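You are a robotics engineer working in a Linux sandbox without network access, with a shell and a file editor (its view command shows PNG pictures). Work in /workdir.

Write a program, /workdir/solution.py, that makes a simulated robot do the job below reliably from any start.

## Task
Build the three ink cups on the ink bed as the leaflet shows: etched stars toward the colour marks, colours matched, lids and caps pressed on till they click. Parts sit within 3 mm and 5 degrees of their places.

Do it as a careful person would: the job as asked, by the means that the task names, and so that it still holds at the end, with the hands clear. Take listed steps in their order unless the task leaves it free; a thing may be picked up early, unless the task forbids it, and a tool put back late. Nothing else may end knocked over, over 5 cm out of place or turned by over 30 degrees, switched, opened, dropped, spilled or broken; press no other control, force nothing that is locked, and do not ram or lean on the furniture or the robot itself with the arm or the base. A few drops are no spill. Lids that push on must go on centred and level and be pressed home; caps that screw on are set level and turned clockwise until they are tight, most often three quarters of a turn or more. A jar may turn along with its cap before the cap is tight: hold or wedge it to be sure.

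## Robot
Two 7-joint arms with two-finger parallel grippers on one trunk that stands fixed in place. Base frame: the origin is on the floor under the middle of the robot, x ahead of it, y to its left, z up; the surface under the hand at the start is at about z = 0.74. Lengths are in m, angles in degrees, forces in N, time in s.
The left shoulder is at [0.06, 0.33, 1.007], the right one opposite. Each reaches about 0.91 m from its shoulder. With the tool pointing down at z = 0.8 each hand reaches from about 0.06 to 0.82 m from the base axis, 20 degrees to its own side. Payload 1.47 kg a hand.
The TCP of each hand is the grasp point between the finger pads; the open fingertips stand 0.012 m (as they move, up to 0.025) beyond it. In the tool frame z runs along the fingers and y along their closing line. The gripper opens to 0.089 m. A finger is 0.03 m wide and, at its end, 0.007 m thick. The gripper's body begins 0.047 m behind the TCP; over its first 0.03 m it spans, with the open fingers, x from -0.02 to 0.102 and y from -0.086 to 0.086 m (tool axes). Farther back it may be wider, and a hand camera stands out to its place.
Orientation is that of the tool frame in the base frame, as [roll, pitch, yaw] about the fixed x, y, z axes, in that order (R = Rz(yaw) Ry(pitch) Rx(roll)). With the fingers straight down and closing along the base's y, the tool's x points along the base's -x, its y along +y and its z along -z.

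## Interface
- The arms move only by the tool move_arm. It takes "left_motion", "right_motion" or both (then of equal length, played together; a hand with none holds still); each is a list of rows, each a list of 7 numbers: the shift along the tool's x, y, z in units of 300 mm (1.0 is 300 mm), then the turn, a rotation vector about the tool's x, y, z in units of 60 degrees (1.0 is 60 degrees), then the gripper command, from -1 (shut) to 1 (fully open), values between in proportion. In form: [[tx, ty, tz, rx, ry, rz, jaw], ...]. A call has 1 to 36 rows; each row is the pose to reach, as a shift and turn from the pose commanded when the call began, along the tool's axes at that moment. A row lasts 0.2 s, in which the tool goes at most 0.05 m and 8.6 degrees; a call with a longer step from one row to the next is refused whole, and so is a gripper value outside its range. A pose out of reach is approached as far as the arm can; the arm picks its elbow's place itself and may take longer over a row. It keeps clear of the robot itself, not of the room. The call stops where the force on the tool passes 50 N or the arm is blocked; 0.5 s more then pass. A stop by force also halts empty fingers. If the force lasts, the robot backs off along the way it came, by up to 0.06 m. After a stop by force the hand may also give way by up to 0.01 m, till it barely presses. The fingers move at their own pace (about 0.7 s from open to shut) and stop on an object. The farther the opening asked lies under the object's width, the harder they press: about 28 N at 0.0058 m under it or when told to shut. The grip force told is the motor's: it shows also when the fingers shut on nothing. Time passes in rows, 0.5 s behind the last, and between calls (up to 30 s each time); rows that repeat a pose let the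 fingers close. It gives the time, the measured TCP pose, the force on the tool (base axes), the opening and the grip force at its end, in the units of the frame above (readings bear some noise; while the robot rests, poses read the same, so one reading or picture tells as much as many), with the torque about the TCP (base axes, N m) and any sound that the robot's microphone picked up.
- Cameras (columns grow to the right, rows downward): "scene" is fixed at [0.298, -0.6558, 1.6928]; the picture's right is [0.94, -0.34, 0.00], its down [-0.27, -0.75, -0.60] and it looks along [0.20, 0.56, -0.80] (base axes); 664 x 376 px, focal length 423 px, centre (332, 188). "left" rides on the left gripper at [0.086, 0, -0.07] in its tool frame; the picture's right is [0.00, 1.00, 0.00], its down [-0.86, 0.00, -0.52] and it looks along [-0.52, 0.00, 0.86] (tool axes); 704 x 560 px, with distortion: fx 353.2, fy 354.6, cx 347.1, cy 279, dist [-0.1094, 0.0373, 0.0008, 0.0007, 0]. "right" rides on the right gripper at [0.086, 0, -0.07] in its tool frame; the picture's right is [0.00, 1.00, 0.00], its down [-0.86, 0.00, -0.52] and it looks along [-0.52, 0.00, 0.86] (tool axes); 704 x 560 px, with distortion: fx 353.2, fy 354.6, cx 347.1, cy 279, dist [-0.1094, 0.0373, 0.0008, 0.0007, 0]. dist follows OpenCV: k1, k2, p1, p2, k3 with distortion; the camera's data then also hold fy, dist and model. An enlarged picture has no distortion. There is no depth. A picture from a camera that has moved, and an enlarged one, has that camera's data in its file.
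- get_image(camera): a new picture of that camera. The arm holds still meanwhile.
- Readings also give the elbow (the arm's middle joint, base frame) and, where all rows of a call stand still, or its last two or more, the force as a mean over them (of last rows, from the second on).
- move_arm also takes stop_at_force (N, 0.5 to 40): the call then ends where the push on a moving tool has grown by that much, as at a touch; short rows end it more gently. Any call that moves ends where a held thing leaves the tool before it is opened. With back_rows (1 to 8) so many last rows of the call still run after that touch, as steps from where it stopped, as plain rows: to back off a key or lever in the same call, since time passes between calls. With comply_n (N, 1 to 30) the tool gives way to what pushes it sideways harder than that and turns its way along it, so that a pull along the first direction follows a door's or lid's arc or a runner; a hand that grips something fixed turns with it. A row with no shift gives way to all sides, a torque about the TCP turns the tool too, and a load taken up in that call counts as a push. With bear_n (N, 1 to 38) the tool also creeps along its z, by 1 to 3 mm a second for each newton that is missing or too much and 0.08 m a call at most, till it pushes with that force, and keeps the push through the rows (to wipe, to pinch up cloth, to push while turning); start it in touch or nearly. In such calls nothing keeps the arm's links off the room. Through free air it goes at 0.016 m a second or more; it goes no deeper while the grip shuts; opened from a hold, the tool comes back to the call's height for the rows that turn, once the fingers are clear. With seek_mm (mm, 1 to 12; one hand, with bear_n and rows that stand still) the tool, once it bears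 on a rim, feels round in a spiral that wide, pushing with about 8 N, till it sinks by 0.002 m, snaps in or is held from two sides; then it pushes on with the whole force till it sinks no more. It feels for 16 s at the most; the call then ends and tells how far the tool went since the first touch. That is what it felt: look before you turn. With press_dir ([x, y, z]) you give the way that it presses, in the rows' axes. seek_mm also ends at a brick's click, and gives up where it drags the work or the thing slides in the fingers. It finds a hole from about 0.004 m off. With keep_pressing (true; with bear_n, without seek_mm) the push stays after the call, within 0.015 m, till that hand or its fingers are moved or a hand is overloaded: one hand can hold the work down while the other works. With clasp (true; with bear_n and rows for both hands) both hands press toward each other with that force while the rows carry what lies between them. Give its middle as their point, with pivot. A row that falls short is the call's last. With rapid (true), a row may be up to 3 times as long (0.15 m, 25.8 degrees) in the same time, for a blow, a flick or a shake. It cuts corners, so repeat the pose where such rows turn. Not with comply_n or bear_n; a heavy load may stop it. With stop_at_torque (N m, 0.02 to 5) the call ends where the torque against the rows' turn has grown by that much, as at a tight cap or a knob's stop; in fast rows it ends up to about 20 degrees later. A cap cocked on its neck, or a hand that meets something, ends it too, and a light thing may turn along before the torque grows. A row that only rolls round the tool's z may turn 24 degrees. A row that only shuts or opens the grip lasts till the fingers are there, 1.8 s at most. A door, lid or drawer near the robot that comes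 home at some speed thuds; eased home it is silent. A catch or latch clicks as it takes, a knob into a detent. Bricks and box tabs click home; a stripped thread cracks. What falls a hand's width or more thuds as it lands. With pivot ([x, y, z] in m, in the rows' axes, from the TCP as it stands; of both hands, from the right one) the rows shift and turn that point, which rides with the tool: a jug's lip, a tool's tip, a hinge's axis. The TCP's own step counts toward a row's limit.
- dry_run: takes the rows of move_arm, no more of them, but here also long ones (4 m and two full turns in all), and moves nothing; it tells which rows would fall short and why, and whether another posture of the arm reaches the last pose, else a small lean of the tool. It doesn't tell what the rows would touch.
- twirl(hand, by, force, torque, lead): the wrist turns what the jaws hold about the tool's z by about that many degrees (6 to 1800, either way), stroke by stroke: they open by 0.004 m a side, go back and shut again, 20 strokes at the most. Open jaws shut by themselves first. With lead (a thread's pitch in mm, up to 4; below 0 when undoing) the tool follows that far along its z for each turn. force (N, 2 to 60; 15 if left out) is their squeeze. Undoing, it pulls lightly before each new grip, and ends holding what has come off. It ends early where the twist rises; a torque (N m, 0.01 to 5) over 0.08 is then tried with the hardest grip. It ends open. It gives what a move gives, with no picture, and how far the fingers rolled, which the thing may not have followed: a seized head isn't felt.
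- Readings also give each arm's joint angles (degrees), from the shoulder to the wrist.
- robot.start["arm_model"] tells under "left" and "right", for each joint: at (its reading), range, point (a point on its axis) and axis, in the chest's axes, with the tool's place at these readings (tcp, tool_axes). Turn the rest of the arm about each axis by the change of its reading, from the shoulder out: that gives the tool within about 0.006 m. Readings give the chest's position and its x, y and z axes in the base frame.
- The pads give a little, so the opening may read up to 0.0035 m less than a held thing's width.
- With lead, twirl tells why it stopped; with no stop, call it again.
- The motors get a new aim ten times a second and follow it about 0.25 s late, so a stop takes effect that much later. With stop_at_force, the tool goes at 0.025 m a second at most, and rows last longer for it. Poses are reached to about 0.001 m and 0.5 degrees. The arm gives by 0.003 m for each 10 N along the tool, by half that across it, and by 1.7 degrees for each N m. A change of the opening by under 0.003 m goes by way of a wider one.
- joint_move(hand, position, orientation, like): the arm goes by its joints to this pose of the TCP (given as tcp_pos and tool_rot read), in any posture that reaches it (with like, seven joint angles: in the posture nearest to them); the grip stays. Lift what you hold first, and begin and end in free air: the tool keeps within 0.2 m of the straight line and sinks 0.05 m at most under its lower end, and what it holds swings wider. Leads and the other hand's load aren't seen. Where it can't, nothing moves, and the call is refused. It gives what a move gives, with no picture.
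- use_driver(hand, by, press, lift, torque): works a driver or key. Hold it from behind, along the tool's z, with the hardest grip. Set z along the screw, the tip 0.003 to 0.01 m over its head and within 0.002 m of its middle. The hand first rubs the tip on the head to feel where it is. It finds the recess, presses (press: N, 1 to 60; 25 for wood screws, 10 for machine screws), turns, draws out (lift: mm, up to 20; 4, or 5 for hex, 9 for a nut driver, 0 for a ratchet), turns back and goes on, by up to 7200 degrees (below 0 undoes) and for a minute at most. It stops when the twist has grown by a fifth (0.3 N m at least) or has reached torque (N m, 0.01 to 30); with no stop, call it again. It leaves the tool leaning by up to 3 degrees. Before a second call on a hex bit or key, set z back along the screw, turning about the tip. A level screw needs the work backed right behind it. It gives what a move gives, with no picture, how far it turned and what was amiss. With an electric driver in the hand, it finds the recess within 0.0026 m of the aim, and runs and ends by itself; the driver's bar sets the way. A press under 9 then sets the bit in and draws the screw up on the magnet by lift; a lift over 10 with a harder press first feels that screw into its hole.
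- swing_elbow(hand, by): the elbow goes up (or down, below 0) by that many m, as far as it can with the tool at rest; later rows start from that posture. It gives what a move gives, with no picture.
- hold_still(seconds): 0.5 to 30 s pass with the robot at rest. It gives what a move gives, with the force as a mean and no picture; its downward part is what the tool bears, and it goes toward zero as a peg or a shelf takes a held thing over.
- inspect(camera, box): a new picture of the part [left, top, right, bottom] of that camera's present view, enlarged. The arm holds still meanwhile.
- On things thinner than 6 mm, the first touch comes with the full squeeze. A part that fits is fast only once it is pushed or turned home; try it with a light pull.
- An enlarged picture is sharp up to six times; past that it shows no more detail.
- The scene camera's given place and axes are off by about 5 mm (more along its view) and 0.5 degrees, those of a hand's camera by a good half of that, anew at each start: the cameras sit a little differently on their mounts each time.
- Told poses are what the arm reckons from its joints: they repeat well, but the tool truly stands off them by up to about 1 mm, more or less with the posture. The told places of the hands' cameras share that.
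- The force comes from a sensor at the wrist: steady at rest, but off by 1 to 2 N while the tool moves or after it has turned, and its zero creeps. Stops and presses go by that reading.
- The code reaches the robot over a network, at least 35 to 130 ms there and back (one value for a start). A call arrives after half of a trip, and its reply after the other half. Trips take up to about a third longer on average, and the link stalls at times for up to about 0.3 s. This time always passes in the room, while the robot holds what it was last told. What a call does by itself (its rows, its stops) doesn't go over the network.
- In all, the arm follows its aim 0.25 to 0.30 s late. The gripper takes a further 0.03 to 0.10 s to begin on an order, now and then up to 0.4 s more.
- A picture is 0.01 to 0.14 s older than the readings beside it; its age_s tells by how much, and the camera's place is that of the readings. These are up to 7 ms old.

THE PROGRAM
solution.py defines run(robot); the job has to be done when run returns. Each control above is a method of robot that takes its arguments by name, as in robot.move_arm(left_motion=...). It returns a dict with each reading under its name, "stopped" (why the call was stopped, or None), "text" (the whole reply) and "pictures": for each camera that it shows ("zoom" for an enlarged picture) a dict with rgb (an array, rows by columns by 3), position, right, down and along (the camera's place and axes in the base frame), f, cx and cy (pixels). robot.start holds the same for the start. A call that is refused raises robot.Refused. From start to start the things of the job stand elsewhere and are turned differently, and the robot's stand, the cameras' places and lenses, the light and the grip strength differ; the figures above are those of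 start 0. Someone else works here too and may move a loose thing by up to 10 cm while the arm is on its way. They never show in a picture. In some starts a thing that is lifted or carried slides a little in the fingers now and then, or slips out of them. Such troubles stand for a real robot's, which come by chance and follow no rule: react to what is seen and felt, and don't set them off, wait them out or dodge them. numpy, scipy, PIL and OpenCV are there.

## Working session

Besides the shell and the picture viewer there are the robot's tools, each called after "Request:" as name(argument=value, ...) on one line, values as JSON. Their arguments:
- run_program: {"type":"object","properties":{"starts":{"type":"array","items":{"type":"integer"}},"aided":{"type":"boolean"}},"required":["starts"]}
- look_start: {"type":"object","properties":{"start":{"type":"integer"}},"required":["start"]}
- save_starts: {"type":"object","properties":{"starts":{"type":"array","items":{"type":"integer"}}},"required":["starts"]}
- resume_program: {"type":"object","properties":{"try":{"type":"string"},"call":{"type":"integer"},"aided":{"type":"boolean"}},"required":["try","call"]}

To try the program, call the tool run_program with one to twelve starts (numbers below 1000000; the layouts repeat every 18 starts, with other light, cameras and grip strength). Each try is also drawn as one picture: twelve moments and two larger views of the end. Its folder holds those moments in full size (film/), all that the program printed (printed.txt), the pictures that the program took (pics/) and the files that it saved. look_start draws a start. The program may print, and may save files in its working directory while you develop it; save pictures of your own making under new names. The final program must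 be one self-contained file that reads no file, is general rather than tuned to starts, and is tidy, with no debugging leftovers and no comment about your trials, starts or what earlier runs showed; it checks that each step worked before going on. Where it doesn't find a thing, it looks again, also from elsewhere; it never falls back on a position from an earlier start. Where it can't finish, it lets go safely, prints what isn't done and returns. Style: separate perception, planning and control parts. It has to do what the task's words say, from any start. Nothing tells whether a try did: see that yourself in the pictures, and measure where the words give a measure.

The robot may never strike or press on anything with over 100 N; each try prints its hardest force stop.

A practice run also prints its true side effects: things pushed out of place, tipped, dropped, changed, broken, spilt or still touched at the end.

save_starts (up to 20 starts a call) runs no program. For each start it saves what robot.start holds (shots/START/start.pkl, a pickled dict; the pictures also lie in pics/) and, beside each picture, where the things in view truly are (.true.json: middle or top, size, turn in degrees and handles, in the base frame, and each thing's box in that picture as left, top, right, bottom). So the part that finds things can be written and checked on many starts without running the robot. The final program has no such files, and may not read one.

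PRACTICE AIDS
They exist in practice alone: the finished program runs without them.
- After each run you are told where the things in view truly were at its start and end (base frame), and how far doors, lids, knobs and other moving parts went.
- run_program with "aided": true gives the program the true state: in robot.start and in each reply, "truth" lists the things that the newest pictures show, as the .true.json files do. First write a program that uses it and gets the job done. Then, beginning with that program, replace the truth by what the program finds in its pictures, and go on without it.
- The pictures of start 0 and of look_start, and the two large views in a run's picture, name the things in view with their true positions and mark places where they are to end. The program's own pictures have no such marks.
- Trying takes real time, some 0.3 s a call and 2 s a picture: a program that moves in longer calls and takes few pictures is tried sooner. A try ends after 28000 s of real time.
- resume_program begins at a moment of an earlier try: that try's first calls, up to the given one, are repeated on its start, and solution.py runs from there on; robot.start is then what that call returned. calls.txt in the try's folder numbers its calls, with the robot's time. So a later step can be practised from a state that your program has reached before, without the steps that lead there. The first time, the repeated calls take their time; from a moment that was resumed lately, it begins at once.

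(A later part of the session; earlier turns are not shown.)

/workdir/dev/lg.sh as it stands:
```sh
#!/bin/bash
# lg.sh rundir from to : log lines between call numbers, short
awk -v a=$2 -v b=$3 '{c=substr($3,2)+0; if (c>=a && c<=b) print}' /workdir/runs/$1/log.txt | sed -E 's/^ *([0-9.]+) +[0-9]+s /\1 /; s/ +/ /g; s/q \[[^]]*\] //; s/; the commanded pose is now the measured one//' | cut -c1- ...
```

```bash
cd /workdir; dev/lg.sh 037_start117 60 90 220 | grep -v picture; echo; dev/lg.sh 037_start121 150 182 200 | grep -v picture
```

```text
132.2 c60 l 4 [582.1 217.3 783.4 -10.9 -0.2 0. ] dev [ 0.1 0.2 -0.1] w67.9 F [-0.1 0. 0.2] e1244 dt1.7 
134.3 c61 l 7 {'stop_at_force': 4.0} [582.2 216.9 764.2 -10.9 -0.2 0. ] dev [ 0.2 -0.2 0.2] w67.9 F [ 0.3 -0.1 -0.1] e1236 dt2.1 
135.9 c62 l 1 [582.4 217.1 764.4 -10.9 -0.1 0. ] dev [0.4 0. 0.4] w56.1 F [0.3 0. 1. ] e1236 dt1.6 
138.6 c63 l 13 [569.6 165. 784.8 -63.1 0.1 0.3] dev [10. 25. 2.9] w0.0 F [ 0. -0.2 -0.2] e1244 dt2.7 STOP ['stopped in row 10 (left hand): the held thing left the tool'] SLIP plate [([0.479, 0.33, 0.745], 0), ([0.57, 0.1
138.6 c63 PRINT Trying again: the plate slipped out of the fingers.
140.1 c64 l 4 [569.1 164.7 869.9 -63.1 0.1 0.3] dev [-0.5 -0.3 0.1] w0.0 F [0. 0.1 0.2] e1268 dt1.5 
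143.0 c65 l 11 [587.5 172.6 911.5 -16.8 10.1 0.2] dev [-0.3 -1.1 -0.3] w88.7 F [-0.1 0.1 -0.3] e1283 dt2.9 
146.5 c67 l 13 [579. 194.7 912. 63.2 9.9 -0.1] dev [0.3 0.2 0.2] w88.7 F [-0.1 -0.2 -0.5] e1278 dt3.5 
151.9 c69 l 23 [568.7 161.7 911.7 -96.6 10. 0. ] dev [-0.3 0.4 -0.1] w88.7 F [-0.3 -0.3 0. ] e1277 dt5.4 
151.9 c70 FIND plate from [571. 178.8 762.4] at [570.1 172.6 744.6] slant 0 score 0.72 5s [([479, 330, 745], 0), ([570, 173, 745], 0), ([860, 215, 745], 0)]
151.9 c70 PLAN 0.0s
151.9 c70 take plate [570.1 172.6 739.6] right cost 3.2 pick [572. 170. 766. 125.6 10. 0. ] put [ 647.5 -188.2 782. 0.1 10. 0. ] the plate of the right cup slant 0 -> 0 w56
161.2 c71 l 17 [ 349.7 429.2 1000.8 0.2 10. -0.1] dev [-0.1 0.1 0.8] w88.7 F [ 0. -0.1 -0.1] e1258 dt9.3 
164.3 c72 SWING r True [503.7 103.3 940. 125.6 10. 0. ] dev [ 0.4 -1.2 -0.6 -0. -0.1 0.1] [ -4 -43 -13 149 -8 64 -12] dt3.1 
167.1 c73 r 7 [572.1 169.5 851.1 125.7 10. 0.1] dev [ 0.1 -0.5 0. ] w67.9 F [-0.2 -0.1 -0.2] e1096 dt2.8 
167.1 c74 seen plate [570.1 172.6 739.6] 0.85 -0.1 [0.5 0.7]
168.8 c75 r 4 [572.7 170.9 785.9 125.7 10. 0.1] dev [0.2 0.2 0. ] w67.9 F [-0.5 0.1 -0.1] e1078 dt1.7 
171.2 c76 r 7 {'stop_at_force': 4.0} [573. 171.5 770.9 125.5 9.9 -0.5] dev [0.5 0.8 4.5] w68.5 F [ 0.2 -1.2 1.5] e1075 dt2.4 STOP 
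171.2 c76 PRINT Trying again: the fingers met something over the plate.
176.7 c77 r 24 [ 348.5 -428.2 999.3 -0.1 10. 0. ] dev [-1.7 0.7 -0.7] w67.9 F [ 0.9 0. -0.2] e1257 dt5.5 
178.8 c78 SWING l True [587.5 168.1 940. -17.1 10. 0. ] dev [ 0.3 -0.8 0.8 0.2 0.1 0. ] [-25 -42 3 150 6 64 -25] dt2.1 
180.2 c79 l 4 [587.6 167.7 894.7 -17. 10. 0. ] dev [ 0.1 -0.4 0.4] w88.7 F [-0.1 -0.1 0. ] e1280 dt1.4 
183.4 c81 l 12 [578.7 189. 894.9 62.8 9.9 0. ] dev [0. 0. 0.6] w88.7 F [ 0. -0.1 -0.2] e1274 dt3.2 
189.0 c83 l 23 [569. 155.8 894.4 -97.1 9.9 0.1] dev [0.5 0. 0.1] w88.7 F [-0.4 -0.3 0.1] e1274 dt5.6 
189.0 c84 FIND plate from [570.7 173.3 744.9] at [630.3 166.8 744.6] slant 0 score 0.79 5s [([479, 330, 745], 0), ([630, 167, 745], 0), ([860, 215, 745], 0)]
189.0 c84 PLAN 1.9s
189.0 c84 take plate [630.3 166.8 739.6] left cost 5.5 pick [630.3 166.8 763.8 -54.5 -0. 0. ] put [560. 139.8 763.8 -90. -0. 0. ] REST slant 0 -> 0 w56
198.7 c85 l 10 [630. 167. 848.6 -54.4 -0. 0. ] dev [-0.3 0.2 -0.2] w67.9 F [ 0.2 0. -0.2] e1233 dt9.7 
198.7 c86 seen plate [630.3 166.8 739.6] 0.83 -0.1 [ 0.2 -0.4]
200.4 c87 l 4 [630.4 166.5 783.2 -54.4 -0. 0. ] dev [-0.1 0.1 -0.3] w67.9 F [-0.3 0.1 0.1] e1211 dt1.7 
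202.5 c88 l 7 {'stop_at_force': 4.0} [630.9 166.4 764.3 -54.4 0.1 0. ] dev [ 0.4 -0. 0.3] w67.9 F [ 0.1 -0.1 0. ] e1203 dt2.1 
204.1 c89 l 1 [630.9 166.6 764.5 -54.6 0.1 0.1] dev [0.4 0.2 0.5] w56.1 F [-0.8 0.6 1.8] e1204 dt1.6 
206.5 c90 l 8 [559.9 139.5 782.1 -90. -0.1 0.1] dev [-0.1 -0.3 0.2] w56.1 F [-0.3 0. -4.5] e1243 dt2.4 err [0.3 1. 0.5] tilt 0

322.7 c150 l 26 [669.2 87.4 877.8 -13.8 -0.1 0.1] dev [-0.5 -0.4 0.2] w49.1 F [ 0.1 0.1 -0.5] e1189 dt6.8 err [-0. -0.4 -0.9] tilt 0
322.7 c151 held ring True 0.70 [-0.6 0. 0. -0. -0.4 -0. ]
322.7 c151 seat [ 0.7 -1.3 0. -0. 0. -0.2]
322.7 c151 insert [671.2 86.4 792.2 -13.7 0.4 0. ]
324.8 c152 l 6 [671. 86.2 805.5 -13.9 0.5 -0. ] dev [-0.2 -0.1 -0.7] w49.1 F [ 0.1 0. -0.6] e1169 dt2.1 err [-0.5 -0.7 -1.3] tilt 1
326.0 c153 l 3 {'stop_at_force': 4.0} [671.1 86.1 798.5 -13.9 0.6 0. ] dev [-0.1 -0.2 0.8] w49.1 F [ 0. -0.2 -0.4] e1167 dt1.2 err [-0.4 -0.8 -1.3] tilt 1
327.3 c154 l 3 {'stop_at_force': 4.0} [671.4 85.9 795.9 -13.9 0.6 0. ] dev [ 0.1 -0.6 6.7] w49.1 F [-0.1 0.2 0.4] e1165 dt1.3 STOP err [-0.3 0. -0.9] tilt 1
329.6 c155 l 8 {'bear_n': 5} [672.5 85.8 795.5 -13.9 0.8 -0.2] dev [ 1.3 -0.6 -0.4] w49.1 F [-0.6 0.5 3.8] e1165 dt2.3 err [-0.1 -0.1 -1.3] tilt 1
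341.0 c156 l 3 {'bear_n': 7, 'seek_mm': 3} [668.5 88.8 792.6 -13.7 1.2 0.8] dev [-4. 3. -2.9] w49.1 F [ 1.1 -0.7 0.8] e1169 dt11.4 STOP ['the left tool went since the first touch: [-0.0037, 0.0029, -0
341.0 c156 INSERTED ring True off [-2.7 2.5 0.4 0.1 0.8 0.8] lean 0 (3.7, 0.4) dt 18.3
342.1 c157 l 1 [668.4 88.8 792.4 -13.7 1.2 0.8] dev [-0.1 0. -0.2] w62.4 F [0.1 0.2 0. ] e1169 dt1.1 
343.5 c158 l 4 [668.5 88.4 877.9 -13.7 1.2 0.8] dev [ 0.1 -0.4 0.5] w62.4 F [ 0. 0. -0.2] e1195 dt1.4 
343.5 c159 seen ring [669.7 87.8 765. ] 0.83 0.0 [-1.4 0.5]
343.5 c159 SITS ring True [-1.6 0.8 -0.9 1.4 -0.4 -0. ] score 0.87 2.0
343.5 c159 PLAN 0.0s
343.5 c159 take yellow barrel [757.8 444.2 739. ] left cost 1.7 pick [754.5 443.6 785.8 11.2 10. 0. ] put [667.2 -86.3 817.8 -33.7 10. -0. ] the barrel of the right cup slant 0 -> 0 w50
346.8 c160 l 12 [754.3 443.2 870.5 11.3 9.8 0. ] dev [-0.3 -0.4 -0.3] w62.4 F [ 0.1 0. -0.3] e1175 dt3.3 
346.8 c161 seen yellow barrel [757.8 444.2 739. ] 0.67 -0.0 [ 0.5 -0.2]
348.5 c162 l 4 [755.9 443.6 818.2 11.2 9.9 0. ] dev [ 0.8 0.2 -0.1] w62.4 F [ 0. -0.1 -0.4] e1158 dt1.7 
351.3 c163 l 11 {'stop_at_force': 4.0} [754.8 443.5 784.6 11.2 9.9 0. ] dev [-0.3 0.1 -0.7] w62.4 F [0. 0.2 0.1] e1146 dt2.8 
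352.9 c164 l 1 [754.7 443.7 784.7 11.2 9.9 0. ] dev [-0.4 0.3 -0.6] w49.9 F [0.1 0.2 0. ] e1146 dt1.6 
361.4 c165 l 30 [658. -79.9 902.1 -33.8 10. 0.1] dev [-0.4 0.5 -0.7] w49.1 F [-0.2 -0.1 -1. ] e1156 dt8.5 err [12.8 -1. 6.3] tilt 61
361.4 c166 held yellow barrel False 0.18 [-1.8 -0.1 3. 0. -0.3 0. ]
361.4 c166 held yellow barrel False 0.32 [ -0.9 0. 5. 0. -20. -0. ]
361.4 c166 seat [-0.3 -0.4 -0. -0. -0. -0.1]
361.4 c166 insert [666.7 -86.6 817.3 -33.7 10. -0. ]
363.6 c167 l 6 [666.4 -87. 836.1 -33.8 10.1 0.1] dev [-0.2 -0.4 0.9] w49.1 F [ 0.1 -0.6 1.1] e1127 dt2.2 err [14. -0.3 5.3] tilt 65
365.0 c168 l 3 {'stop_at_force': 4.0} [666.9 -87.1 833.9 -33.8 10.1 0.1] dev [ 0.3 -0.5 7.2] w49.1 F [ 1. -0.5 0.6] e1125 dt1.4 STOP err [15.1 -0.9 4.1] tilt 71
365.0 c168 INSERTED barrel False off [ 0.3 -0.5 16.7 -0. 0.1 0.1] lean 10 dt 3.6
366.9 c169 l 6 [657.6 -80.7 901.9 -33.8 9.8 -0.1] dev [-0.2 0. -0.3] w49.1 F [ 0.1 0.1 -1.3] e1155 dt1.9 err [14.5 -0.8 4.1] tilt 70
366.9 c170 held yellow barrel False 0.19 [-0.6 0. -0. -0. -9. 0. ]
366.9 c170 held yellow barrel False 0.25 [ -1. 0.1 1.1 0. -22.5 -0. ]
366.9 c170 seat [-1.6 -0.3 -0. -0. -0. -0.1]
366.9 c170 insert [665.4 -86.5 817.3 -33.7 10. -0. ]
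369.2 c171 l 6 [665.2 -86.9 835.5 -33.8 9.9 0. ] dev [-0.2 -0.4 0.3] w49.1 F [ 0.8 -0.2 -0.4] e1127 dt2.3 err [14.3 -1.2 4.7] tilt 70
370.5 c172 l 3 {'stop_at_force': 4.0} [665.9 -86.9 834.4 -33.8 9.9 0. ] dev [ 0.5 -0.4 7.7] w49.1 F [ 1.3 -0.3 0.6] e1126 dt1.3 STOP err [14. -1.3 4.6] tilt 69
370.5 c172 INSERTED barrel False off [ 0.5 -0.4 17.2 -0.1 -0.1 0. ] lean 10 dt 3.6
372.4 c173 l 6 [656.2 -80.4 902.5 -33.8 9.8 -0.1] dev [-0.4 0.2 0.3] w49.1 F [-0.1 0.2 -1.1] e1157 dt1.9 err [14. -0.8 4.7] tilt 68
372.4 c174 held yellow barrel False 0.18 [-0. 0. 0. -0. -6.9 0. ]
372.4 c174 held yellow barrel False 0.24 [ -0.1 0.1 2. -0. -19.1 0. ]
372.4 c174 seat [-2. -0.2 -0. -0. -0. -0.1]
372.4 c174 insert [665. -86.4 817.3 -33.7 10. -0. ]
374.7 c175 l 6 [665.5 -86.4 834.9 -33.8 10.1 0.1] dev [ 0.5 -0. -0.3] w49.1 F [ 0.2 -0.1 -0.5] e1128 dt2.3 err [14.3 -0.5 5.1] tilt 69
375.9 c176 l 3 {'stop_at_force': 4.0} [666.2 -86.8 834.4 -33.8 10.1 0.1] dev [ 1.2 -0.4 7.7] w49.1 F [ 0.7 -0.4 0.3] e1127 dt1.2 STOP err [14.3 -1. 4.6] tilt 70
375.9 c176 INSERTED barrel False off [ 1.2 -0.4 17.2 -0. 0.1 0.1] lean 10 dt 3.5
377.7 c177 l 6 [656.6 -80.1 902.3 -33.8 10.1 0.1] dev [0.4 0.4 0.1] w49.1 F [ 0. -0.1 -1.1] e1158 dt1.8 err [14.3 -0.2 4.5] tilt 69
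377.7 c178 held yellow barrel False 0.17 [-0.3 -0. -0.1 -0. -7.5 0. ]
377.7 c178 held yellow barrel False 0.23 [ -1.2 0.1 1.9 0. -22.3 -0. ]
377.7 c178 seat [-1.8 -0.2 -0. -0. -0. -0.1]
377.7 c178 insert [665.2 -86.4 817.3 -33.7 10. -0. ]
379.9 c179 l 6 [664.8 -86.7 835.5 -33.8 10.1 0.1] dev [-0.4 -0.3 0.3] w49.1 F [ 0.7 -0.3 -0.4] e1129 dt2.2 err [13.9 -1.2 5.7] tilt 68
381.2 c180 l 3 {'stop_at_force': 4.0} [665.9 -86.9 834.7 -33.8 10.1 0.1] dev [ 0.7 -0.5 8. ] w49.1 F [ 1.2 -0.4 0. ] e1127 dt1.3 STOP err [14.1 -1.3 4.9] tilt 70
381.2 c180 INSERTED barrel False off [ 0.7 -0.5 17.5 -0. 0.1 0.1] lean 10 dt 3.5
381.2 c180 PRINT Trying again: the yellow barrel did not go home.
385.8 c181 l 17 [476.3 81.6 799.7 -30. 9.8 -0.1] dev [-0.5 -0. -0. ] w49.1 F [-0.2 -0.1 -1.2] e1279 dt4.6 err [14.3 -0.1 4.9] tilt 70
385.8 c182 held yellow barrel False 0.20 [ 0.3 -0. -0. -0. -9.5 0. ]
385.8 c182 held yellow barrel False 0.19 [ 2.8 -0.1 -1. 0. -13. -0. ]
```

```bash
cd /workdir; ls; wc src/*.py; cat dev/build.sh; grep -n "def \|^class " src/d_control.py
```

```text
dev
pics
runs
shots
solution.py
src
start0
   483   2601  20045 src/a_models.py
   747   4832  39697 src/b_perception.py
   585   3884  31025 src/c_planning.py
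   539   2658  25623 src/d_control.py
  2354  13975 116390 total
#!/bin/bash
cd /workdir; cat src/[a-y]_*.py > solution.py
for f in "$@"; do cat dev/$f.py >> solution.py; done
python3 -c "import ast;ast.parse(open('solution.py').read())" && python3 -m pyflakes solution.py 2>/dev/null | head; wc -l solution.py
7:class Trouble(Exception):
11:class Cramped(Trouble):
15:class Stuck(Exception):
19:class Arm:
22:    def __init__(self, robot, hand):
37:    def note(self, reply):
43:    def error(self, stance):
47:    def stance(self):
51:    def pose(self):
55:    def held(self):
60:    def is_wound_up(self):
64:    def send(self, path, **options):
84:    def move(self, stances):
103:    def swing(self, stance):
119:    def feel(self, stance, force=4.0):
128:    def press(self, force, path, **options):
131:    def bear(self, force, seek=None):
135:    def wipe(self, force, way):
140:    def grip(self, opening):
144:    def release(self, opening):
150:    def picture(self):
153:    def look(self):
159:class Builder:
164:    def __init__(self, robot):
173:    def go(self, arm, stance, opening=None):
184:    def travel(self, arm, stance, opening):
192:    def park(self):
204:    def ease(self):
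211:    def view(self, place, distance, turn, lean):
222:    def tour(arm, stances):
232:    def touch_bed(self, arm):
247:    def survey(self):
249:        def overhead(x, y):
252:        def sights_from(arm, stances):
280:    def map_out(self, bed, sights, angled, touches):
285:    def look_everywhere(self):
297:    def search_near(self, thing, turns, distance, bar=CLEAR):
305:    def search(self, thing):
325:    def come_over(self, arm, thing, stance, opening):
345:    def draw_nearer(self, pull):
356:    def take(self, carry):
377:    def look_with_load(self, arm, stance):
388:    def set_down(self, arm, carry):
401:    def insert(self, arm, step, put, leeway):
403:        def height():
406:        def is_home():
426:    def centre(self, arm, lid):
435:    def fit(self, arm, carry):
463:    def empty_hand(self):
477:    def advance(self, stages):
501:    def build(self):
515:    def withdraw(self):
527:    def undone(self):
531:def run(robot):
```

```bash
cd /workdir; cat src/d_control.py
```

```text
# ============================================================================
# Control
# ============================================================================

class Trouble(Exception):
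    """Something went wrong that another try may mend."""


class Cramped(Trouble):
    """The arm's joints kept it from a stance."""


class Stuck(Exception):
    """The job cannot be finished."""


class Arm:
    """One arm with its hand and camera. It takes true stances and speaks to the robot in told ones."""

    def __init__(self, robot, hand):
        start = robot.start
        self.robot, self.hand, self.side = robot, hand, 1 if hand == 'left' else -1
        shoulder = start['chest position'] + np.dot(start['arm_model'][hand]['point'][0], start['chest axes'])
        self.reach = Reach(1000 * shoulder)
        wrist_turn = self.side * start[f'{hand}_joint angles'][6]
        self.aim = np.r_[0, 0, 0, self.reach.heading(1000 * np.array(start[f'{hand}_tcp_pos'])) + wrist_turn, 0, 0]
        self.note(start)
        self.aim = self.told            # the told stance that the robot was last sent to
        self.is_cramped = False         # whether its joints have kept it from a stance
        self.opening = FULL_OPENING     # what the fingers were last told
        self.load = None                # what they hold, with its pose in the tool's frame
        self.dropped = None             # what has slipped out of them, with its pose where that was
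        self.eye = Eye(inverse(tool_pose(self.told)) @ camera_pose(start['pictures'][hand]))

    def note(self, reply):
        axes = Rotation.from_euler('xyz', reply[f'{self.hand}_tool_rot'], degrees=True).as_matrix()
        self.told = stance_of(pose_of(1000 * np.array(reply[f'{self.hand}_tcp_pos']), axes), self.aim[3])
        self.width, self.joints = 1000 * reply[f'{self.hand}_grip_width'], reply[f'{self.hand}_joint angles']
        self.force = np.linalg.norm(reply[f'{self.hand}_contact_force'])

    def error(self, stance):
        return np.r_[self.eye.offset + attitude(*stance[3:]) @ self.eye.shift, 0, 0, 0]

    @property
    def stance(self):
        return self.told + self.error(self.told)

    @property
    def pose(self):
        return tool_pose(self.stance)

    @property
    def held(self):
        """What the hand holds, with its pose in the base frame."""
        return replace(self.load, pose=self.pose @ self.load.pose)

    @property
    def is_wound_up(self):
        """Whether the arm is far from a plain posture, in which alone its told poses have been calibrated."""
        return self.is_cramped or abs(self.joints[2]) > 95 or abs(self.joints[4]) > 120 or self.joints[5] < 5

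    def send(self, path, **options):
        """One call through told stances; tells whether it was stopped."""
        start, jaw = self.aim, float(np.clip(2 * self.opening / FULL_OPENING - 1, -1, 1))
        rows = [[*(twist_of(inverse(tool_pose(start)) @ tool_pose(stance)) / np.repeat((300, 60), 3)).tolist(), jaw]
                for stance in path]
        reply = self.robot.move_arm(**{f'{self.hand}_motion': rows}, **options)
        self.aim = path[-1]
        self.note(reply)
        if reply['stopped'] or 'bear_n' in options:
            self.aim = self.told
        if self.load is not None:
            self.load.clicked |= any(sound in str(reply.get('heard')) for sound in ('snap', 'click'))
            if self.width < 0.6 * GRIP_WIDTHS[self.load.shape] or 'left the tool' in reply['text']:
                path = np.array([start, *path])
                earlier = path[max(np.abs(path - self.told).sum(1).argmin() - 2, 0)]
                self.dropped = replace(self.load, pose=tool_pose(earlier + self.error(earlier)) @ self.load.pose)
                self.load = None
                raise Trouble(f'the {self.dropped} slipped out of the fingers')
        return bool(reply['stopped'])

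    def move(self, stances):
        """Goes through the stances in free air and comes to rest."""
        goals = [stance - self.error(stance) for stance in stances]
        for _ in range(3):
            path = between([self.aim] + goals, 48, 8.4)[1:] + goals[-1:]
            for first in range(0, len(path), 36):
                if self.send(path[first:first + 36]) or self.force > 12:
                    self.aim = self.told
                    raise Trouble('the hand was stopped on its way')
            miss, goals = self.told - self.aim, goals[-1:]
            if np.abs(miss).max() < 3:
                self.aim = self.aim + miss * np.repeat((0.5, 0.3), 3)
                return
            self.aim = self.told
            if np.abs(miss).max() > 25:
                break
        self.is_cramped = True
        raise Cramped('the hand fell short of its goal')

    def swing(self, stance):
        """Goes by its joints to a high stance, in a plain posture; tells whether it could."""
        goal, heading = stance - self.error(stance), self.reach.heading(stance)
        plain = [-self.side * heading, 0, 0, 120, 0, 60, self.side * wrapped(stance[3] - heading)]
        orientation = Rotation.from_matrix(attitude(*goal[3:])).as_euler('xyz', degrees=True)
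        try:
            reply = self.robot.joint_move(hand=self.hand, position=(goal[:3] / 1000).tolist(),
                                          orientation=orientation.tolist(), like=[float(angle) for angle in plain])
        except self.robot.Refused:
            return False
        self.aim, self.is_cramped = goal, False
        self.note(reply)
        if reply['stopped']:
            self.aim = self.told
        return not reply['stopped']

    def feel(self, stance, force=4.0):
        """Goes slowly to a stance, or till it touches something; tells whether it did."""
        start, goal = self.aim, stance - self.error(stance)
        touched = self.send(between([start, goal], 3, 2)[1:37] or [goal], stop_at_force=force)
        if touched:
            way = (goal - start)[:3]
            self.aim = start + (goal - start) * ((self.told - start)[:3] @ way) / (way @ way)
        return touched

    def press(self, force, path, **options):
        self.send(path, bear_n=force, press_dir=(-UP @ attitude(*self.aim[3:])).tolist(), **options)

    def bear(self, force, seek=None):
        """Presses down; with seek it feels round, so many mm wide, for a place to sink into."""
        self.press(force, [self.aim] * (3 if seek else 8), **({'seek_mm': seek} if seek else {}))

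    def wipe(self, force, way):
        """Presses down and goes a level way so."""
        self.bear(force)
        self.press(force, between([self.aim, shifted(self.aim, way)], 3, 2)[1:], stop_at_force=2 * force)

    def grip(self, opening):
        self.opening = opening
        self.send([self.aim])

    def release(self, opening):
        """Lets the load go; gives it with its pose in the base frame."""
        thing, self.load = self.held, None
        self.grip(opening)
        return thing

    def picture(self):
        return self.robot.get_image(camera=self.hand)['pictures'][self.hand]

    def look(self):
        sight = Sight(self.picture(), self.eye, self.width)
        self.told = stance_of(sight.told_tool, self.aim[3])
        return sight


class Builder:
    """Does the job step by step and checks each step."""
    ROUND = ((420, 420), (420, 130), (600, 130), (780, 130), (780, 420), (600, 420))
    TRIES = 20                  # carries that may go by without a step done

    def __init__(self, robot):
        self.arms = {hand: Arm(robot, hand) for hand in ('left', 'right')}
        self.world = self.planner = None
        self.working = None     # the arm that is not parked
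        self.carry = None       # the carry that was begun last
        self.botched = set()    # steps whose part felt as if it were home and was not

    # Moving about

    def go(self, arm, stance, opening=None):
        """Takes the working arm to a stance by a clear route."""
        widest = arm.width if arm.load else max(arm.width, opening or 0)
        if opening is not None and arm.load is None and self.planner.spare_room(arm.hand, arm.stance, widest) < 0:
            self.go(arm, self.planner.lookout(arm.hand, arm.stance, arm.width))
        route = self.planner.route(arm.hand, arm.stance, stance, widest, arm.load)
        if route is None:
            raise Trouble('there is no clear route')
        arm.opening = arm.opening if opening is None else opening
        arm.move(route)

    def travel(self, arm, stance, opening):
        """Takes an empty hand to a stance, in a plain posture and with the other one parked."""
        if self.working is not arm or arm.is_wound_up:
            self.park()
            self.working = arm
            arm.swing(self.planner.entry(arm.hand, stance))
        self.go(arm, stance, opening)

    def park(self):
        arm = self.working
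        if arm is not None:
            try:
                self.go(arm, np.r_[arm.reach.parking[:3], arm.stance[3:]] if arm.is_cramped else arm.reach.parking)
            except Cramped:
                if arm.stance[2] < Planner.HIGH:
                    raise
            if arm.is_wound_up and not arm.swing(arm.reach.parking):
                arm.move([arm.reach.parking])
        self.working = None

    def ease(self):
        """Gives room to the joints of a working arm that they have stopped."""
        arm = self.working
        if arm is not None and arm.is_cramped:
            with suppress(Cramped):
                self.go(arm, self.planner.first_clear(arm.hand, arm.reach.eased(arm.stance), arm.width, arm.load))

    def view(self, place, distance, turn, lean):
        """A picture of a place, taken by the hand that is better placed for it."""
        arm = min(self.arms.values(), key=lambda arm: arm.reach.distance(place) - 120 * (arm is self.working))
        stance = viewpoint(place, arm.reach.heading(place) + turn, lean, distance)
        stance = arm.reach.nearer(stance, min(arm.reach.distance(stance) - 330, 0))
        self.travel(arm, self.planner.first_clear(arm.hand, stance, FULL_OPENING), FULL_OPENING)
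        return arm.look()

    # Finding things

    @staticmethod
    def tour(arm, stances):
        """Pictures from high stances, for as long as nothing is known of the table."""
        pictures = []
        for stance in map(arm.reach.drawn_in, [*stances, arm.reach.parking]):
            if not arm.swing(stance):
                arm.move([arm.reach.drawn_in(stance) for stance in between([arm.stance, stance], 48, 8.4)])
            if len(pictures) < len(stances):
                pictures.append(arm.picture())
        return pictures

    def touch_bed(self, arm):
        """Sets the shut fingertips on the floor of the bed's nearest pocket."""
        place, leans = carried(self.world.bed.pose, (0, arm.side * PITCH, 0)), np.arange(0, 51, 10)
        poses = np.array([pinch(place, 0, arm.reach.heading(place), lean) for lean in leans])
        stance = arm.reach.stance(poses[np.argmin(arm.reach.cost(poses) + (leans / 25) ** 2)])
        if not self.planner.can_stand(arm.hand, shifted(stance, UP), 0):
            return []
        self.travel(arm, shifted(stance, 20 * UP), 0.0)
        arm.feel(shifted(stance, -5 * UP), 3.0)
        arm.bear(3)
        if np.abs(arm.stance - stance).max() > 4:
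            return []
        point = np.array([-FINGER_HALF_WIDTH if stance[4] > 5 else 0, 0, fingertip(0)])
        return [Touch(arm.eye, tool_pose(arm.told), point)]

    def survey(self):
        """Looks the table over, calibrates the cameras and hands on the bed and takes stock."""
        def overhead(x, y):
            return viewpoint(np.array([x, y, TABLE_HEIGHT]), 0, 31, 320)

        def sights_from(arm, stances):
            return [Sight(picture, arm.eye, FULL_OPENING) for picture in self.tour(arm, stances)]

        arms, sights, angled = self.arms.values(), [], []
        for arm in arms:
            arm.move([arm.reach.parking])
        for arm in arms:
            pictures = self.tour(arm, [overhead(x, arm.side * y) for x, y in self.ROUND])
            arm.eye.adjust(pictures)
            sights += [Sight(picture, arm.eye, FULL_OPENING) for picture in pictures]
        bed = find_bed(sights)
        if bed is None:
            for arm in arms:
                sights += sights_from(arm, [viewpoint(np.array([x, 0, TABLE_HEIGHT]), 0, 25, 400) for x in (500, 700)])
            bed = find_bed(sights)
        if bed is None:
            raise Stuck('the ink bed was not found')
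        for arm in arms:
            end, wing = carried(bed.pose, (0, arm.side * 50, 0)), bed.pose[1, 3] + arm.side * 450
            stances = [overhead(x, wing) for x in (450, 720) if arm.side * wing > 500]
            stances += [viewpoint(end, arm.side * turn, lean, 240) for turn, lean in ((60, 8), (-20, 8), (-100, 15))]
            views = sights_from(arm, stances)
            sights, angled = sights + views[:-3], angled + views[-3:]
        self.map_out(bed, sights, angled, [])
        self.map_out(bed, sights, angled, [touch for arm in arms for touch in self.touch_bed(arm)])
        if self.world.wanting() or set(self.world.marks) != set(HUES):
            self.look_everywhere()

    def map_out(self, bed, sights, angled, touches):
        calibrate(bed, sights + angled, touches)
        self.world = World(bed, sights)
        self.planner = Planner({hand: arm.reach for hand, arm in self.arms.items()}, self.world)

    def look_everywhere(self):
        """Looks the whole table over again, from other places than at first; gives the pictures."""
        world, sights = self.world, []
        for side in (1, -1):
            for x, y in ((450, 500), (650, 500), (850, 400), (850, 130), (650, 170), (450, 170)):
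                sights.append(self.view(np.array([x, world.bed.pose[1, 3] + side * y, world.table.z]), 340, 0, 25))
        world.review(sights)
        if not world.lost():
            world.restock(sights)
        world.marks = [new or old for new, old in zip(mark_colours(world.bed, sights), world.marks)]
        return sights

    def search_near(self, thing, turns, distance, bar=CLEAR):
        """Searches round the place where a thing was lost, for it and for others that are lost near there."""
        sights = [self.view(thing.middle, distance, turn, 10) for turn in turns]
        self.world.review(sights)
        for lost in self.world.lost():
            if gap(lost.pose, thing.pose) < 120:
                self.world.find(lost, sights, lost.middle + grid(2 * Hunt.TILE, 2 * Hunt.TILE), bar)

    def search(self, thing):
        """Searches for a lost thing: close by, from other sides, all over the table, and last for faint signs of it."""
        last_pose = thing.pose
        for turns, distance in (((0, 80, -80), 250), ((130, 40, -40, -130), 210)):
            if thing.lost:
                self.search_near(thing, turns, distance)
        if thing.lost:
            places = grid(900, 2 * Hunt.TILE) + self.world.bed.middle
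            self.world.find(thing, self.look_everywhere(), places[self.world.table.margin(places) > -Hunt.TILE])
            if not thing.lost:
                thing.lost = True
                self.search_near(thing, (0, 80, -80), 250, FAINT)
        if thing.lost:
            thing.pose = last_pose
            self.search_near(thing, (100, 20, -60), 200, FAINT)
        if thing.lost:
            raise Stuck(f'the {thing} was not found again')

    # Handling parts

    def come_over(self, arm, thing, stance, opening):
        """Takes a hand over a stance at a thing and looks; gives the stance for where the thing is seen."""
        pose, planned = tool_pose(stance), thing.pose
        self.travel(arm, self.planner.lookout(arm.hand, np.r_[stance[:4], max(stance[4], -15), 0], opening), opening)
        sight = arm.look()
        self.world.review([sight])
        seen = self.world.sighting(thing, [sight])
        if seen is None or not bears_out(seen, thing):
            thing.lost = True
            self.planner.failed.append((arm.hand, pose))
            raise Trouble(f'the {thing} is not where it was')
        thing.pose, thing.lost = seen.pose, False
        if thing.shape is CAP and thing.fallen and self.world.is_reversed(thing, sight):
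            thing.pose = thing.reversed()
            raise Trouble('the cap stands the other way up')
        stance = stance_of(thing.pose @ inverse(planned) @ pose, stance[3])
        if self.world.lost() or not self.planner.can_stand(arm.hand, stance, opening, thing):
            raise Trouble(f'things have moved round the {thing}')
        return stance

    def draw_nearer(self, pull):
        """Slides a plate along the table; it is then searched for like a lost one."""
        arm, plate = self.arms[pull.hand], pull.thing
        press = self.come_over(arm, plate, pull.press, 0.0)
        self.go(arm, shifted(press, 10 * UP))
        plate.lost = True
        if arm.feel(shifted(press, -4 * UP), 3.0):
            arm.wipe(10, pull.way)
            plate.pose = pose_of(pull.way) @ plate.pose
        arm.move([shifted(arm.stance, 35 * UP)])

    def take(self, carry):
        """Picks a thing up; gives the arm that holds it."""
        arm, thing, grip = self.arms[carry.hand], carry.thing, carry.grip
        pick = self.come_over(arm, thing, arm.reach.stance(carry.pick), grip.opening)
        self.planner.failed.append((arm.hand, carry.pick))      # till it has worked
        self.go(arm, approach_to(pick, thing, grip))
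        arm.feel(shifted(pick, -grip.sink * UP))
        if arm.stance[2] - pick[2] > 3:
            thing.lost = True
            raise Trouble(f'the fingers met something over the {thing}')
        arm.grip(0.0)
        if not grip.is_shut_on_it(arm.width):
            thing.lost = True
            arm.grip(grip.opening)
            raise Trouble(f'the fingers did not shut on the {thing}')
        self.planner.failed.pop()
        slid = (inverse(arm.pose) @ tool_pose(pick))[:3, 3] * [1, 0, 1]
        arm.load = replace(thing, pose=pose_of(slid) @ inverse(grip.hold), clicked=False)
        self.world.things.remove(thing)
        return arm

    def look_with_load(self, arm, stance):
        """Carries the load to a stance and measures how it is held; gives the picture."""
        self.go(arm, stance)
        sight = arm.look()
        for span, swing in ((6, 9), (max(16, arm.load.shape.radius / 2), 45)):
            held = arm.held
            if fit_held(held, sight, span, swing):
                arm.load.pose = inverse(arm.pose) @ held.pose
                break
        return sight

    def set_down(self, arm, carry):
        """Sets the load down on the table."""
        put, table = arm.reach.stance(carry.put), self.world.table
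        self.look_with_load(arm, self.planner.first_clear(arm.hand, put, arm.width, arm.load))
        put = stance_to_hold(arm.load, carry.goal.pose, put)
        if not self.planner.can_stand(arm.hand, shifted(put, 3 * UP), carry.grip.opening):
            raise Trouble(f'the {arm.load} sits badly in the fingers')
        self.go(arm, shifted(put, 12 * UP))
        arm.feel(shifted(put, -4 * UP))
        thing = arm.release(carry.grip.opening)
        thing.pose, thing.lost = thing.at_rest(table.z), self.world.is_astray(thing)
        self.world.things.append(thing)

    def insert(self, arm, step, put, leeway):
        """Lowers the load into its seat and presses it home; tells whether it got there."""
        def height():
            return (arm.held.pose - tool_pose(put) @ arm.load.pose)[2, 3]

        def is_home():
            return arm.load.clicked if step.shape in CLICKING else step.is_felt_home(touch, height(), leeway)

        self.go(arm, shifted(put, (step.lead + 10) * UP))
        if not arm.feel(shifted(put, (step.catch + 2.5) * UP)):
            arm.feel(shifted(put, (put - arm.stance)[:3] * [1, 1, 0] - 3 * UP))
        touch = height()
        if touch > step.catch + 3.5:
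            return False
        for force, seek in ((5, None), (7, 3), (7, 4)):
            if not is_home() or step in self.botched and seek != 4:
                arm.bear(force, seek)
        if step.shape in CLICKING:
            for force in (12, 18, 25)[:3 if step.shape is LID else 2]:
                if not is_home() and height() < step.catch - 1.5 + leeway:
                    arm.bear(force)
        if is_home() and height() > 1.3:
            arm.bear(5)
        return is_home()

    def centre(self, arm, lid):
        """Eases a finished cup, which the hand holds by its cap, back to the middle of its play."""
        goal = arm.stance
        for _ in range(4):
            drift = self.world.drift(lid, arm.look(), arm.held)
            goal = shifted(goal, -0.8 * drift)
            if np.linalg.norm(drift) < 1.1 or arm.feel(goal):
                break

    def fit(self, arm, carry):
        """Fits the load into its seat, lets go and looks at how it sits there."""
        step, put, opening = carry.step, arm.reach.stance(carry.put), carry.grip.opening
        for leeway in (0, 0.4, 0.8, 1.2):
            sight = self.look_with_load(arm, self.planner.lookout(arm.hand, put, arm.width, arm.load))
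            seat = self.world.seat_shown(step, sight, arm.held)
            put = stance_to_hold(arm.load, seat, put)
            if not self.planner.can_stand(arm.hand, put, opening):
                raise Trouble(f'the {arm.load} sits badly in the fingers')
            if self.insert(arm, step, put, leeway):
                break
        else:
            self.planner.failed.append((arm.hand, carry.put))
            raise Trouble(f'the {arm.load} did not go home')
        if step.shape is CAP:
            self.centre(arm, self.world.seated[step.base_key])
        seat = self.world.seat_of(step)
        thing = replace(arm.release(opening), pose=seat, lost=True)
        self.world.things.append(thing)
        self.go(arm, self.planner.lookout(arm.hand, arm.stance, opening))
        sights = [arm.look()]
        seen = self.world.sighting(thing, sights, 9.0, 3.0)
        if seen is not None and settle(seen, sights, self.world.others(thing)) and seen.score > CLEAR:
            if step.is_done_by(seen, seat, 2.0):
                return self.world.add_to_work(thing, step)
        self.botched.add(step)
        raise Trouble(f'the {thing} does not look seated')

    def empty_hand(self):
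        """Sets down what a hand still holds after some trouble, and notes what it has dropped."""
        self.ease()
        arm = self.working
        if arm is not None and arm.load is not None:
            hold = inverse(arm.load.pose)
            carry = self.planner.way_out(arm.hand, arm.held, replace(self.carry.grip, hold=hold))
            if carry is None:
                raise Stuck(f'there is no room to set the {arm.load} down')
            self.set_down(arm, carry)
        if arm is not None and arm.dropped is not None:
            self.world.things.append(replace(arm.dropped, lost=True))
            arm.dropped = None

    def advance(self, stages):
        """Puts right what has gone wrong and makes the next carry."""
        world = self.world
        self.empty_hand()
        while world.lost():
            self.search(world.lost()[0])
        for step in stages[0]:
            for part in world.parts_for(step):
                if step.is_done_by(part, world.seat_of(step), 1.0):
                    return world.add_to_work(part, step)
        if not all(map(world.parts_for, stages[0])):
            self.look_everywhere()
            if not world.lost() and not all(map(world.parts_for, stages[0])):
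                raise Stuck(f'a {stages[0][0].shape.name} is missing')
            return
        self.carry = self.planner.next_carry(stages)
        if self.carry is None:
            pull = self.planner.next_pull()
            if pull is None:
                raise Stuck(f'no hand can bring {self.planner.next_step(stages[0])}')
            return self.draw_nearer(pull)
        finish = self.set_down if self.carry.step is None else self.fit
        finish(self.take(self.carry), self.carry)

    def build(self):
        self.survey()
        while stages_left(self.world.seated):
            done = len(self.world.seated)
            for _ in range(self.TRIES):
                try:
                    self.advance(stages_left(self.world.seated))
                except Trouble as trouble:
                    print(f'Trying again: {trouble}.')
                if len(self.world.seated) > done:
                    break
            else:
                raise Stuck('too many tries have failed')

    def withdraw(self):
        """Leaves both hands empty and clear of the work."""
        arm = self.working
        for _ in range(3):
            try:
                self.empty_hand()
                return self.park()
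            except (Trouble, Stuck):
                if arm.load is not None:
                    arm.feel(shifted(arm.stance, -100 * UP))
                    self.world.things.append(arm.release(min(arm.width + PLAY, FULL_OPENING)))

    def undone(self):
        return [str(step) for stage in stages_left(self.world.seated if self.world else ()) for step in stage]


def run(robot):
    builder = Builder(robot)
    for task in builder.build, builder.withdraw:
        try:
            task()
        except (Stuck, Trouble, robot.Refused) as reason:
            print(f'Stopped: {reason}.')
    undone = builder.undone()
    print('Not done: ' + ', '.join(undone) + '.' if undone else 'All three ink cups are built.')
```

```bash
cd /workdir; grep -n "def \|^class " src/b_perception.py; grep -n "def fit_held" -A75 src/b_perception.py
```

```text
13:def undistortion(lens, size, margin):
21:def camera_pose(picture):
26:def edge_field(image):
35:def doubled(normals):
39:def sampled(image, pixels, interpolation=cv2.INTER_LINEAR):
44:class Eye:
47:    def __init__(self, mount):
56:    def adjust(self, pictures):
70:class Sight:
73:    def __init__(self, picture, eye, opening=None):
91:    def tool(self):
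95:    def camera(self):
98:    def project(self, points):
104:    def hull(self, points):
107:    def shows(self, points):
111:    def is_open_to(self, points, others):
129:    def chroma(self, points):
134:    def from_above(self, z, corner, size, cell):
145:def chroma_of(rgb):
153:def colour_name(chroma):
158:class Trace:
161:    def __init__(self, sight, thing, others=()):
173:    def rebase(self, pose):
178:    def lay(self, pose):
186:    def overlap(self, pose, shifts):
196:    def match(self, pose, reach):
213:    def evidence(self, pose, frame, reach):
223:def traces_of(thing, sights, others=(), share=0.24):
229:def slide(thing, traces, shifts, turns=(np.eye(4),), reluctance=2.0):
239:def refine(thing, traces, frame, freedom, reaches=(1.5, 1.0, 0.6, 0.4, 0.4)):
249:def grid(span, step, first=(1, 0, 0), second=(0, 1, 0)):
254:def locate(thing, sights, others=(), span=5.0, swing=4.0, share=0.24, rise=0.01):
266:def settle(thing, sights, others=(), tilts=()):
280:def bears_out(seen, thing):
285:def skin_tone(thing, sights, points=None):
298:def looks_right(thing, sights):
308:def mark_colours(bed, sights):
313:class Mosaic:
317:    def __init__(self, sights, cell):
322:    def mean(self, z, feature, depth):
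336:def table_coloured(image, eye):
342:def find_table(sights, z):
351:def guesses(shape, sights, z, count, table=None):
379:def candidates(shape, sights, z, count, table=None, others=()):
394:def take_stock(wanted, sights, table, known):
409:def unexplained(sight, things):
422:def blurred(sight):
428:class Relief:
432:    def __init__(self, table, things):
443:    def cells(self, points):
446:    def landings(self, points, shifts):
455:def attitudes(thing, askew):
471:class Hunt:
475:    def __init__(self, thing, sights, table, others, unseen, bar):
483:    def relief(self):
486:    def leads(self, place, askew):
503:    def verdict(self, pose, sights):
519:    def is_possible(self, thing):
532:    def verdicts(self, places, askew):
543:    def best(self, places, seats):
554:def fit_held(thing, sight, span, swing):
571:def twist_change(source, target):
579:class Touch:
586:    def height(self):
590:def calibrate(bed, sights, touches=(), reaches=(3, 2, 1.5, 1, 0.7, 0.5, 0.4, 0.4)):
623:def find_bed(sights):
632:class World:
635:    def __init__(self, bed, sights):
643:    def seat_of(self, step):
646:    def add_to_work(self, part, step):
650:    def loose(self):
653:    def lost(self):
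657:    def parts_for(self, step):
661:    def wanting(self):
666:    def restock(self, sights):
670:    def others(self, thing):
673:    def sighting(self, thing, sights, span=4.0, swing=3.0, load=(), share=0.24):
678:    def seat_shown(self, step, sight, part):
696:    def drift(self, thing, sight, load):
703:    def review(self, sights):
710:    def is_reversed(self, cap, sight):
712:        def merit(pose):
719:    def open_seats(self, shape):
726:    def find(self, thing, sights, places, bar=CLEAR):
745:    def is_astray(self, thing):
554:def fit_held(thing, sight, span, swing):
555-    """Fits a thing between the pads, where it can have slid and swung but not moved across."""
556-    frame = sight.tool @ pose_of((0, 0, 15))
557-    forward, _, along = frame[:3, :3].T
558-    turns = [nudge(np.r_[0, 0, 0, 0, angle, 0], frame)
559-             for angle in np.linspace(-swing, swing, 2 * int(swing * thing.shape.radius / 90) + 5)]
560-    shifts = grid(span, min(span / 10, 1.0), forward, along)
561-    traces = traces_of(thing, [sight])
562-    if traces:
563-        slide(thing, traces, shifts[np.abs(shifts @ along) < 16], turns, reluctance=12.0)
564-        traces = traces_of(thing, [sight])
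565-    if traces:
566-        freedom = 1.0, 0.4, 0.5, 0.3, 1.5, 0.001 if thing.shape.is_round else 0.5
567-        refine(thing, traces, frame, freedom, (1, 0.6, 0.4, 0.3, 0.3))
568-    return bool(traces) and thing.score > CLEAR
569-
570-
571-def twist_change(source, target):
572-    """The matrix that takes a twist from one frame's axes into another's."""
573-    relative = inverse(target) @ source
574-    turn, lever = relative[:3, :3], np.cross(np.eye(3), relative[:3, 3])
575-    return np.block([[turn, np.radians(lever @ turn)], [np.zeros((3, 3)), turn]])
576-
577-
578-@dataclass
579-class Touch:
580-    """A point of a hand, in the tool's frame, that touched the top of the bed at a told pose."""
581-    eye: Eye
582-    told_tool: np.ndarray
583-    point: np.ndarray
584-
585-    @property
586-    def height(self):
587-        return self.eye.offset[2] + carried(self.told_tool, self.point + self.eye.shift)[2]
588-
589-
590-def calibrate(bed, sights, touches=(), reaches=(3, 2, 1.5, 1, 0.7, 0.5, 0.4, 0.4)):
591-    """Fits the bed's pose and the errors of cameras and arms to pictures of the bed from many sides, and to touches."""
592-    eyes = list({sight.eye: None for sight in sights})
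593-    freedom = np.r_[50, 50, 10, 0.01, 0.01, 10, np.tile([1, 1, 1, 0.4, 0.4, 0.4, 0.7, 0.7, 0.7], len(eyes))]
594-    posture_error = np.diag(np.square([0.25, 0.25, 0.25, 0.05, 0.05, 0.05]))
595-    touch_weight = 1 / 0.25 ** 2
596-    start = bed.pose
597-    state = np.hstack([np.zeros(6)] + [np.r_[eye.shift, twist_of(eye.swivel)[3:], eye.offset] for eye in eyes])
598-    for reach in reaches:
599-        weights, pull = np.diag(1 / freedom ** 2), -state / freedom ** 2
600-        for trace in traces_of(bed, sights):
601-            seen = Thing(BED, bed.pose)
602-            if reach > 1:
603-                slide(seen, [trace], grid(2 * reach, reach / 4))
604-            frame = pose_of(bed.pose[:3, 3])
605-            weight, push, _ = trace.evidence(seen.pose, frame, min(reach, 2.0))
606-            push = push + weight[:, :3] @ (seen.pose - bed.pose)[:3, 3]
607-            rows, first = np.eye(6, len(freedom)), 6 + 9 * eyes.index(trace.sight.eye)
608-            rows[:, first:first + 6] = -twist_change(trace.sight.tool, frame)
609-            rows[:3, first + 6:first + 9] = -np.eye(3)
610-            damping = np.linalg.inv(np.eye(6) + weight @ posture_error)
611-            weights, pull = weights + rows.T @ damping @ weight @ rows, pull + rows.T @ damping @ push
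612-        for touch in touches:
613-            row, first = -np.eye(len(freedom))[2], 6 + 9 * eyes.index(touch.eye)
614-            row[first:first + 3], row[first + 8] = touch.told_tool[2, :3], 1
615-            weights = weights + touch_weight * np.outer(row, row)
616-            pull = pull + touch_weight * row * (bed.pose[2, 3] - touch.height)
617-        state = state + np.linalg.solve(weights, pull)
618-        bed.pose = nudge(state[:6], pose_of(start[:3, 3])) @ start
619-        for eye, (shift, turn, offset) in zip(eyes, state[6:].reshape(-1, 3, 3)):
620-            eye.shift, eye.swivel, eye.offset = shift, pose_of(axes=turned(turn)), offset
621-
622-
623-def find_bed(sights):
624-    """The bed, tried at table heights ever farther from the usual one."""
625-    for z in TABLE_HEIGHT + BED_HEIGHT + np.array([0, 8, -8, 16, -16, 24, -24, 32, -32]):
626-        for bed in candidates(BED, sights, z, 3)[:1]:
627-            if bed.score > CLEAR:
628-                return replace(bed, built=True)
629-    return None
```

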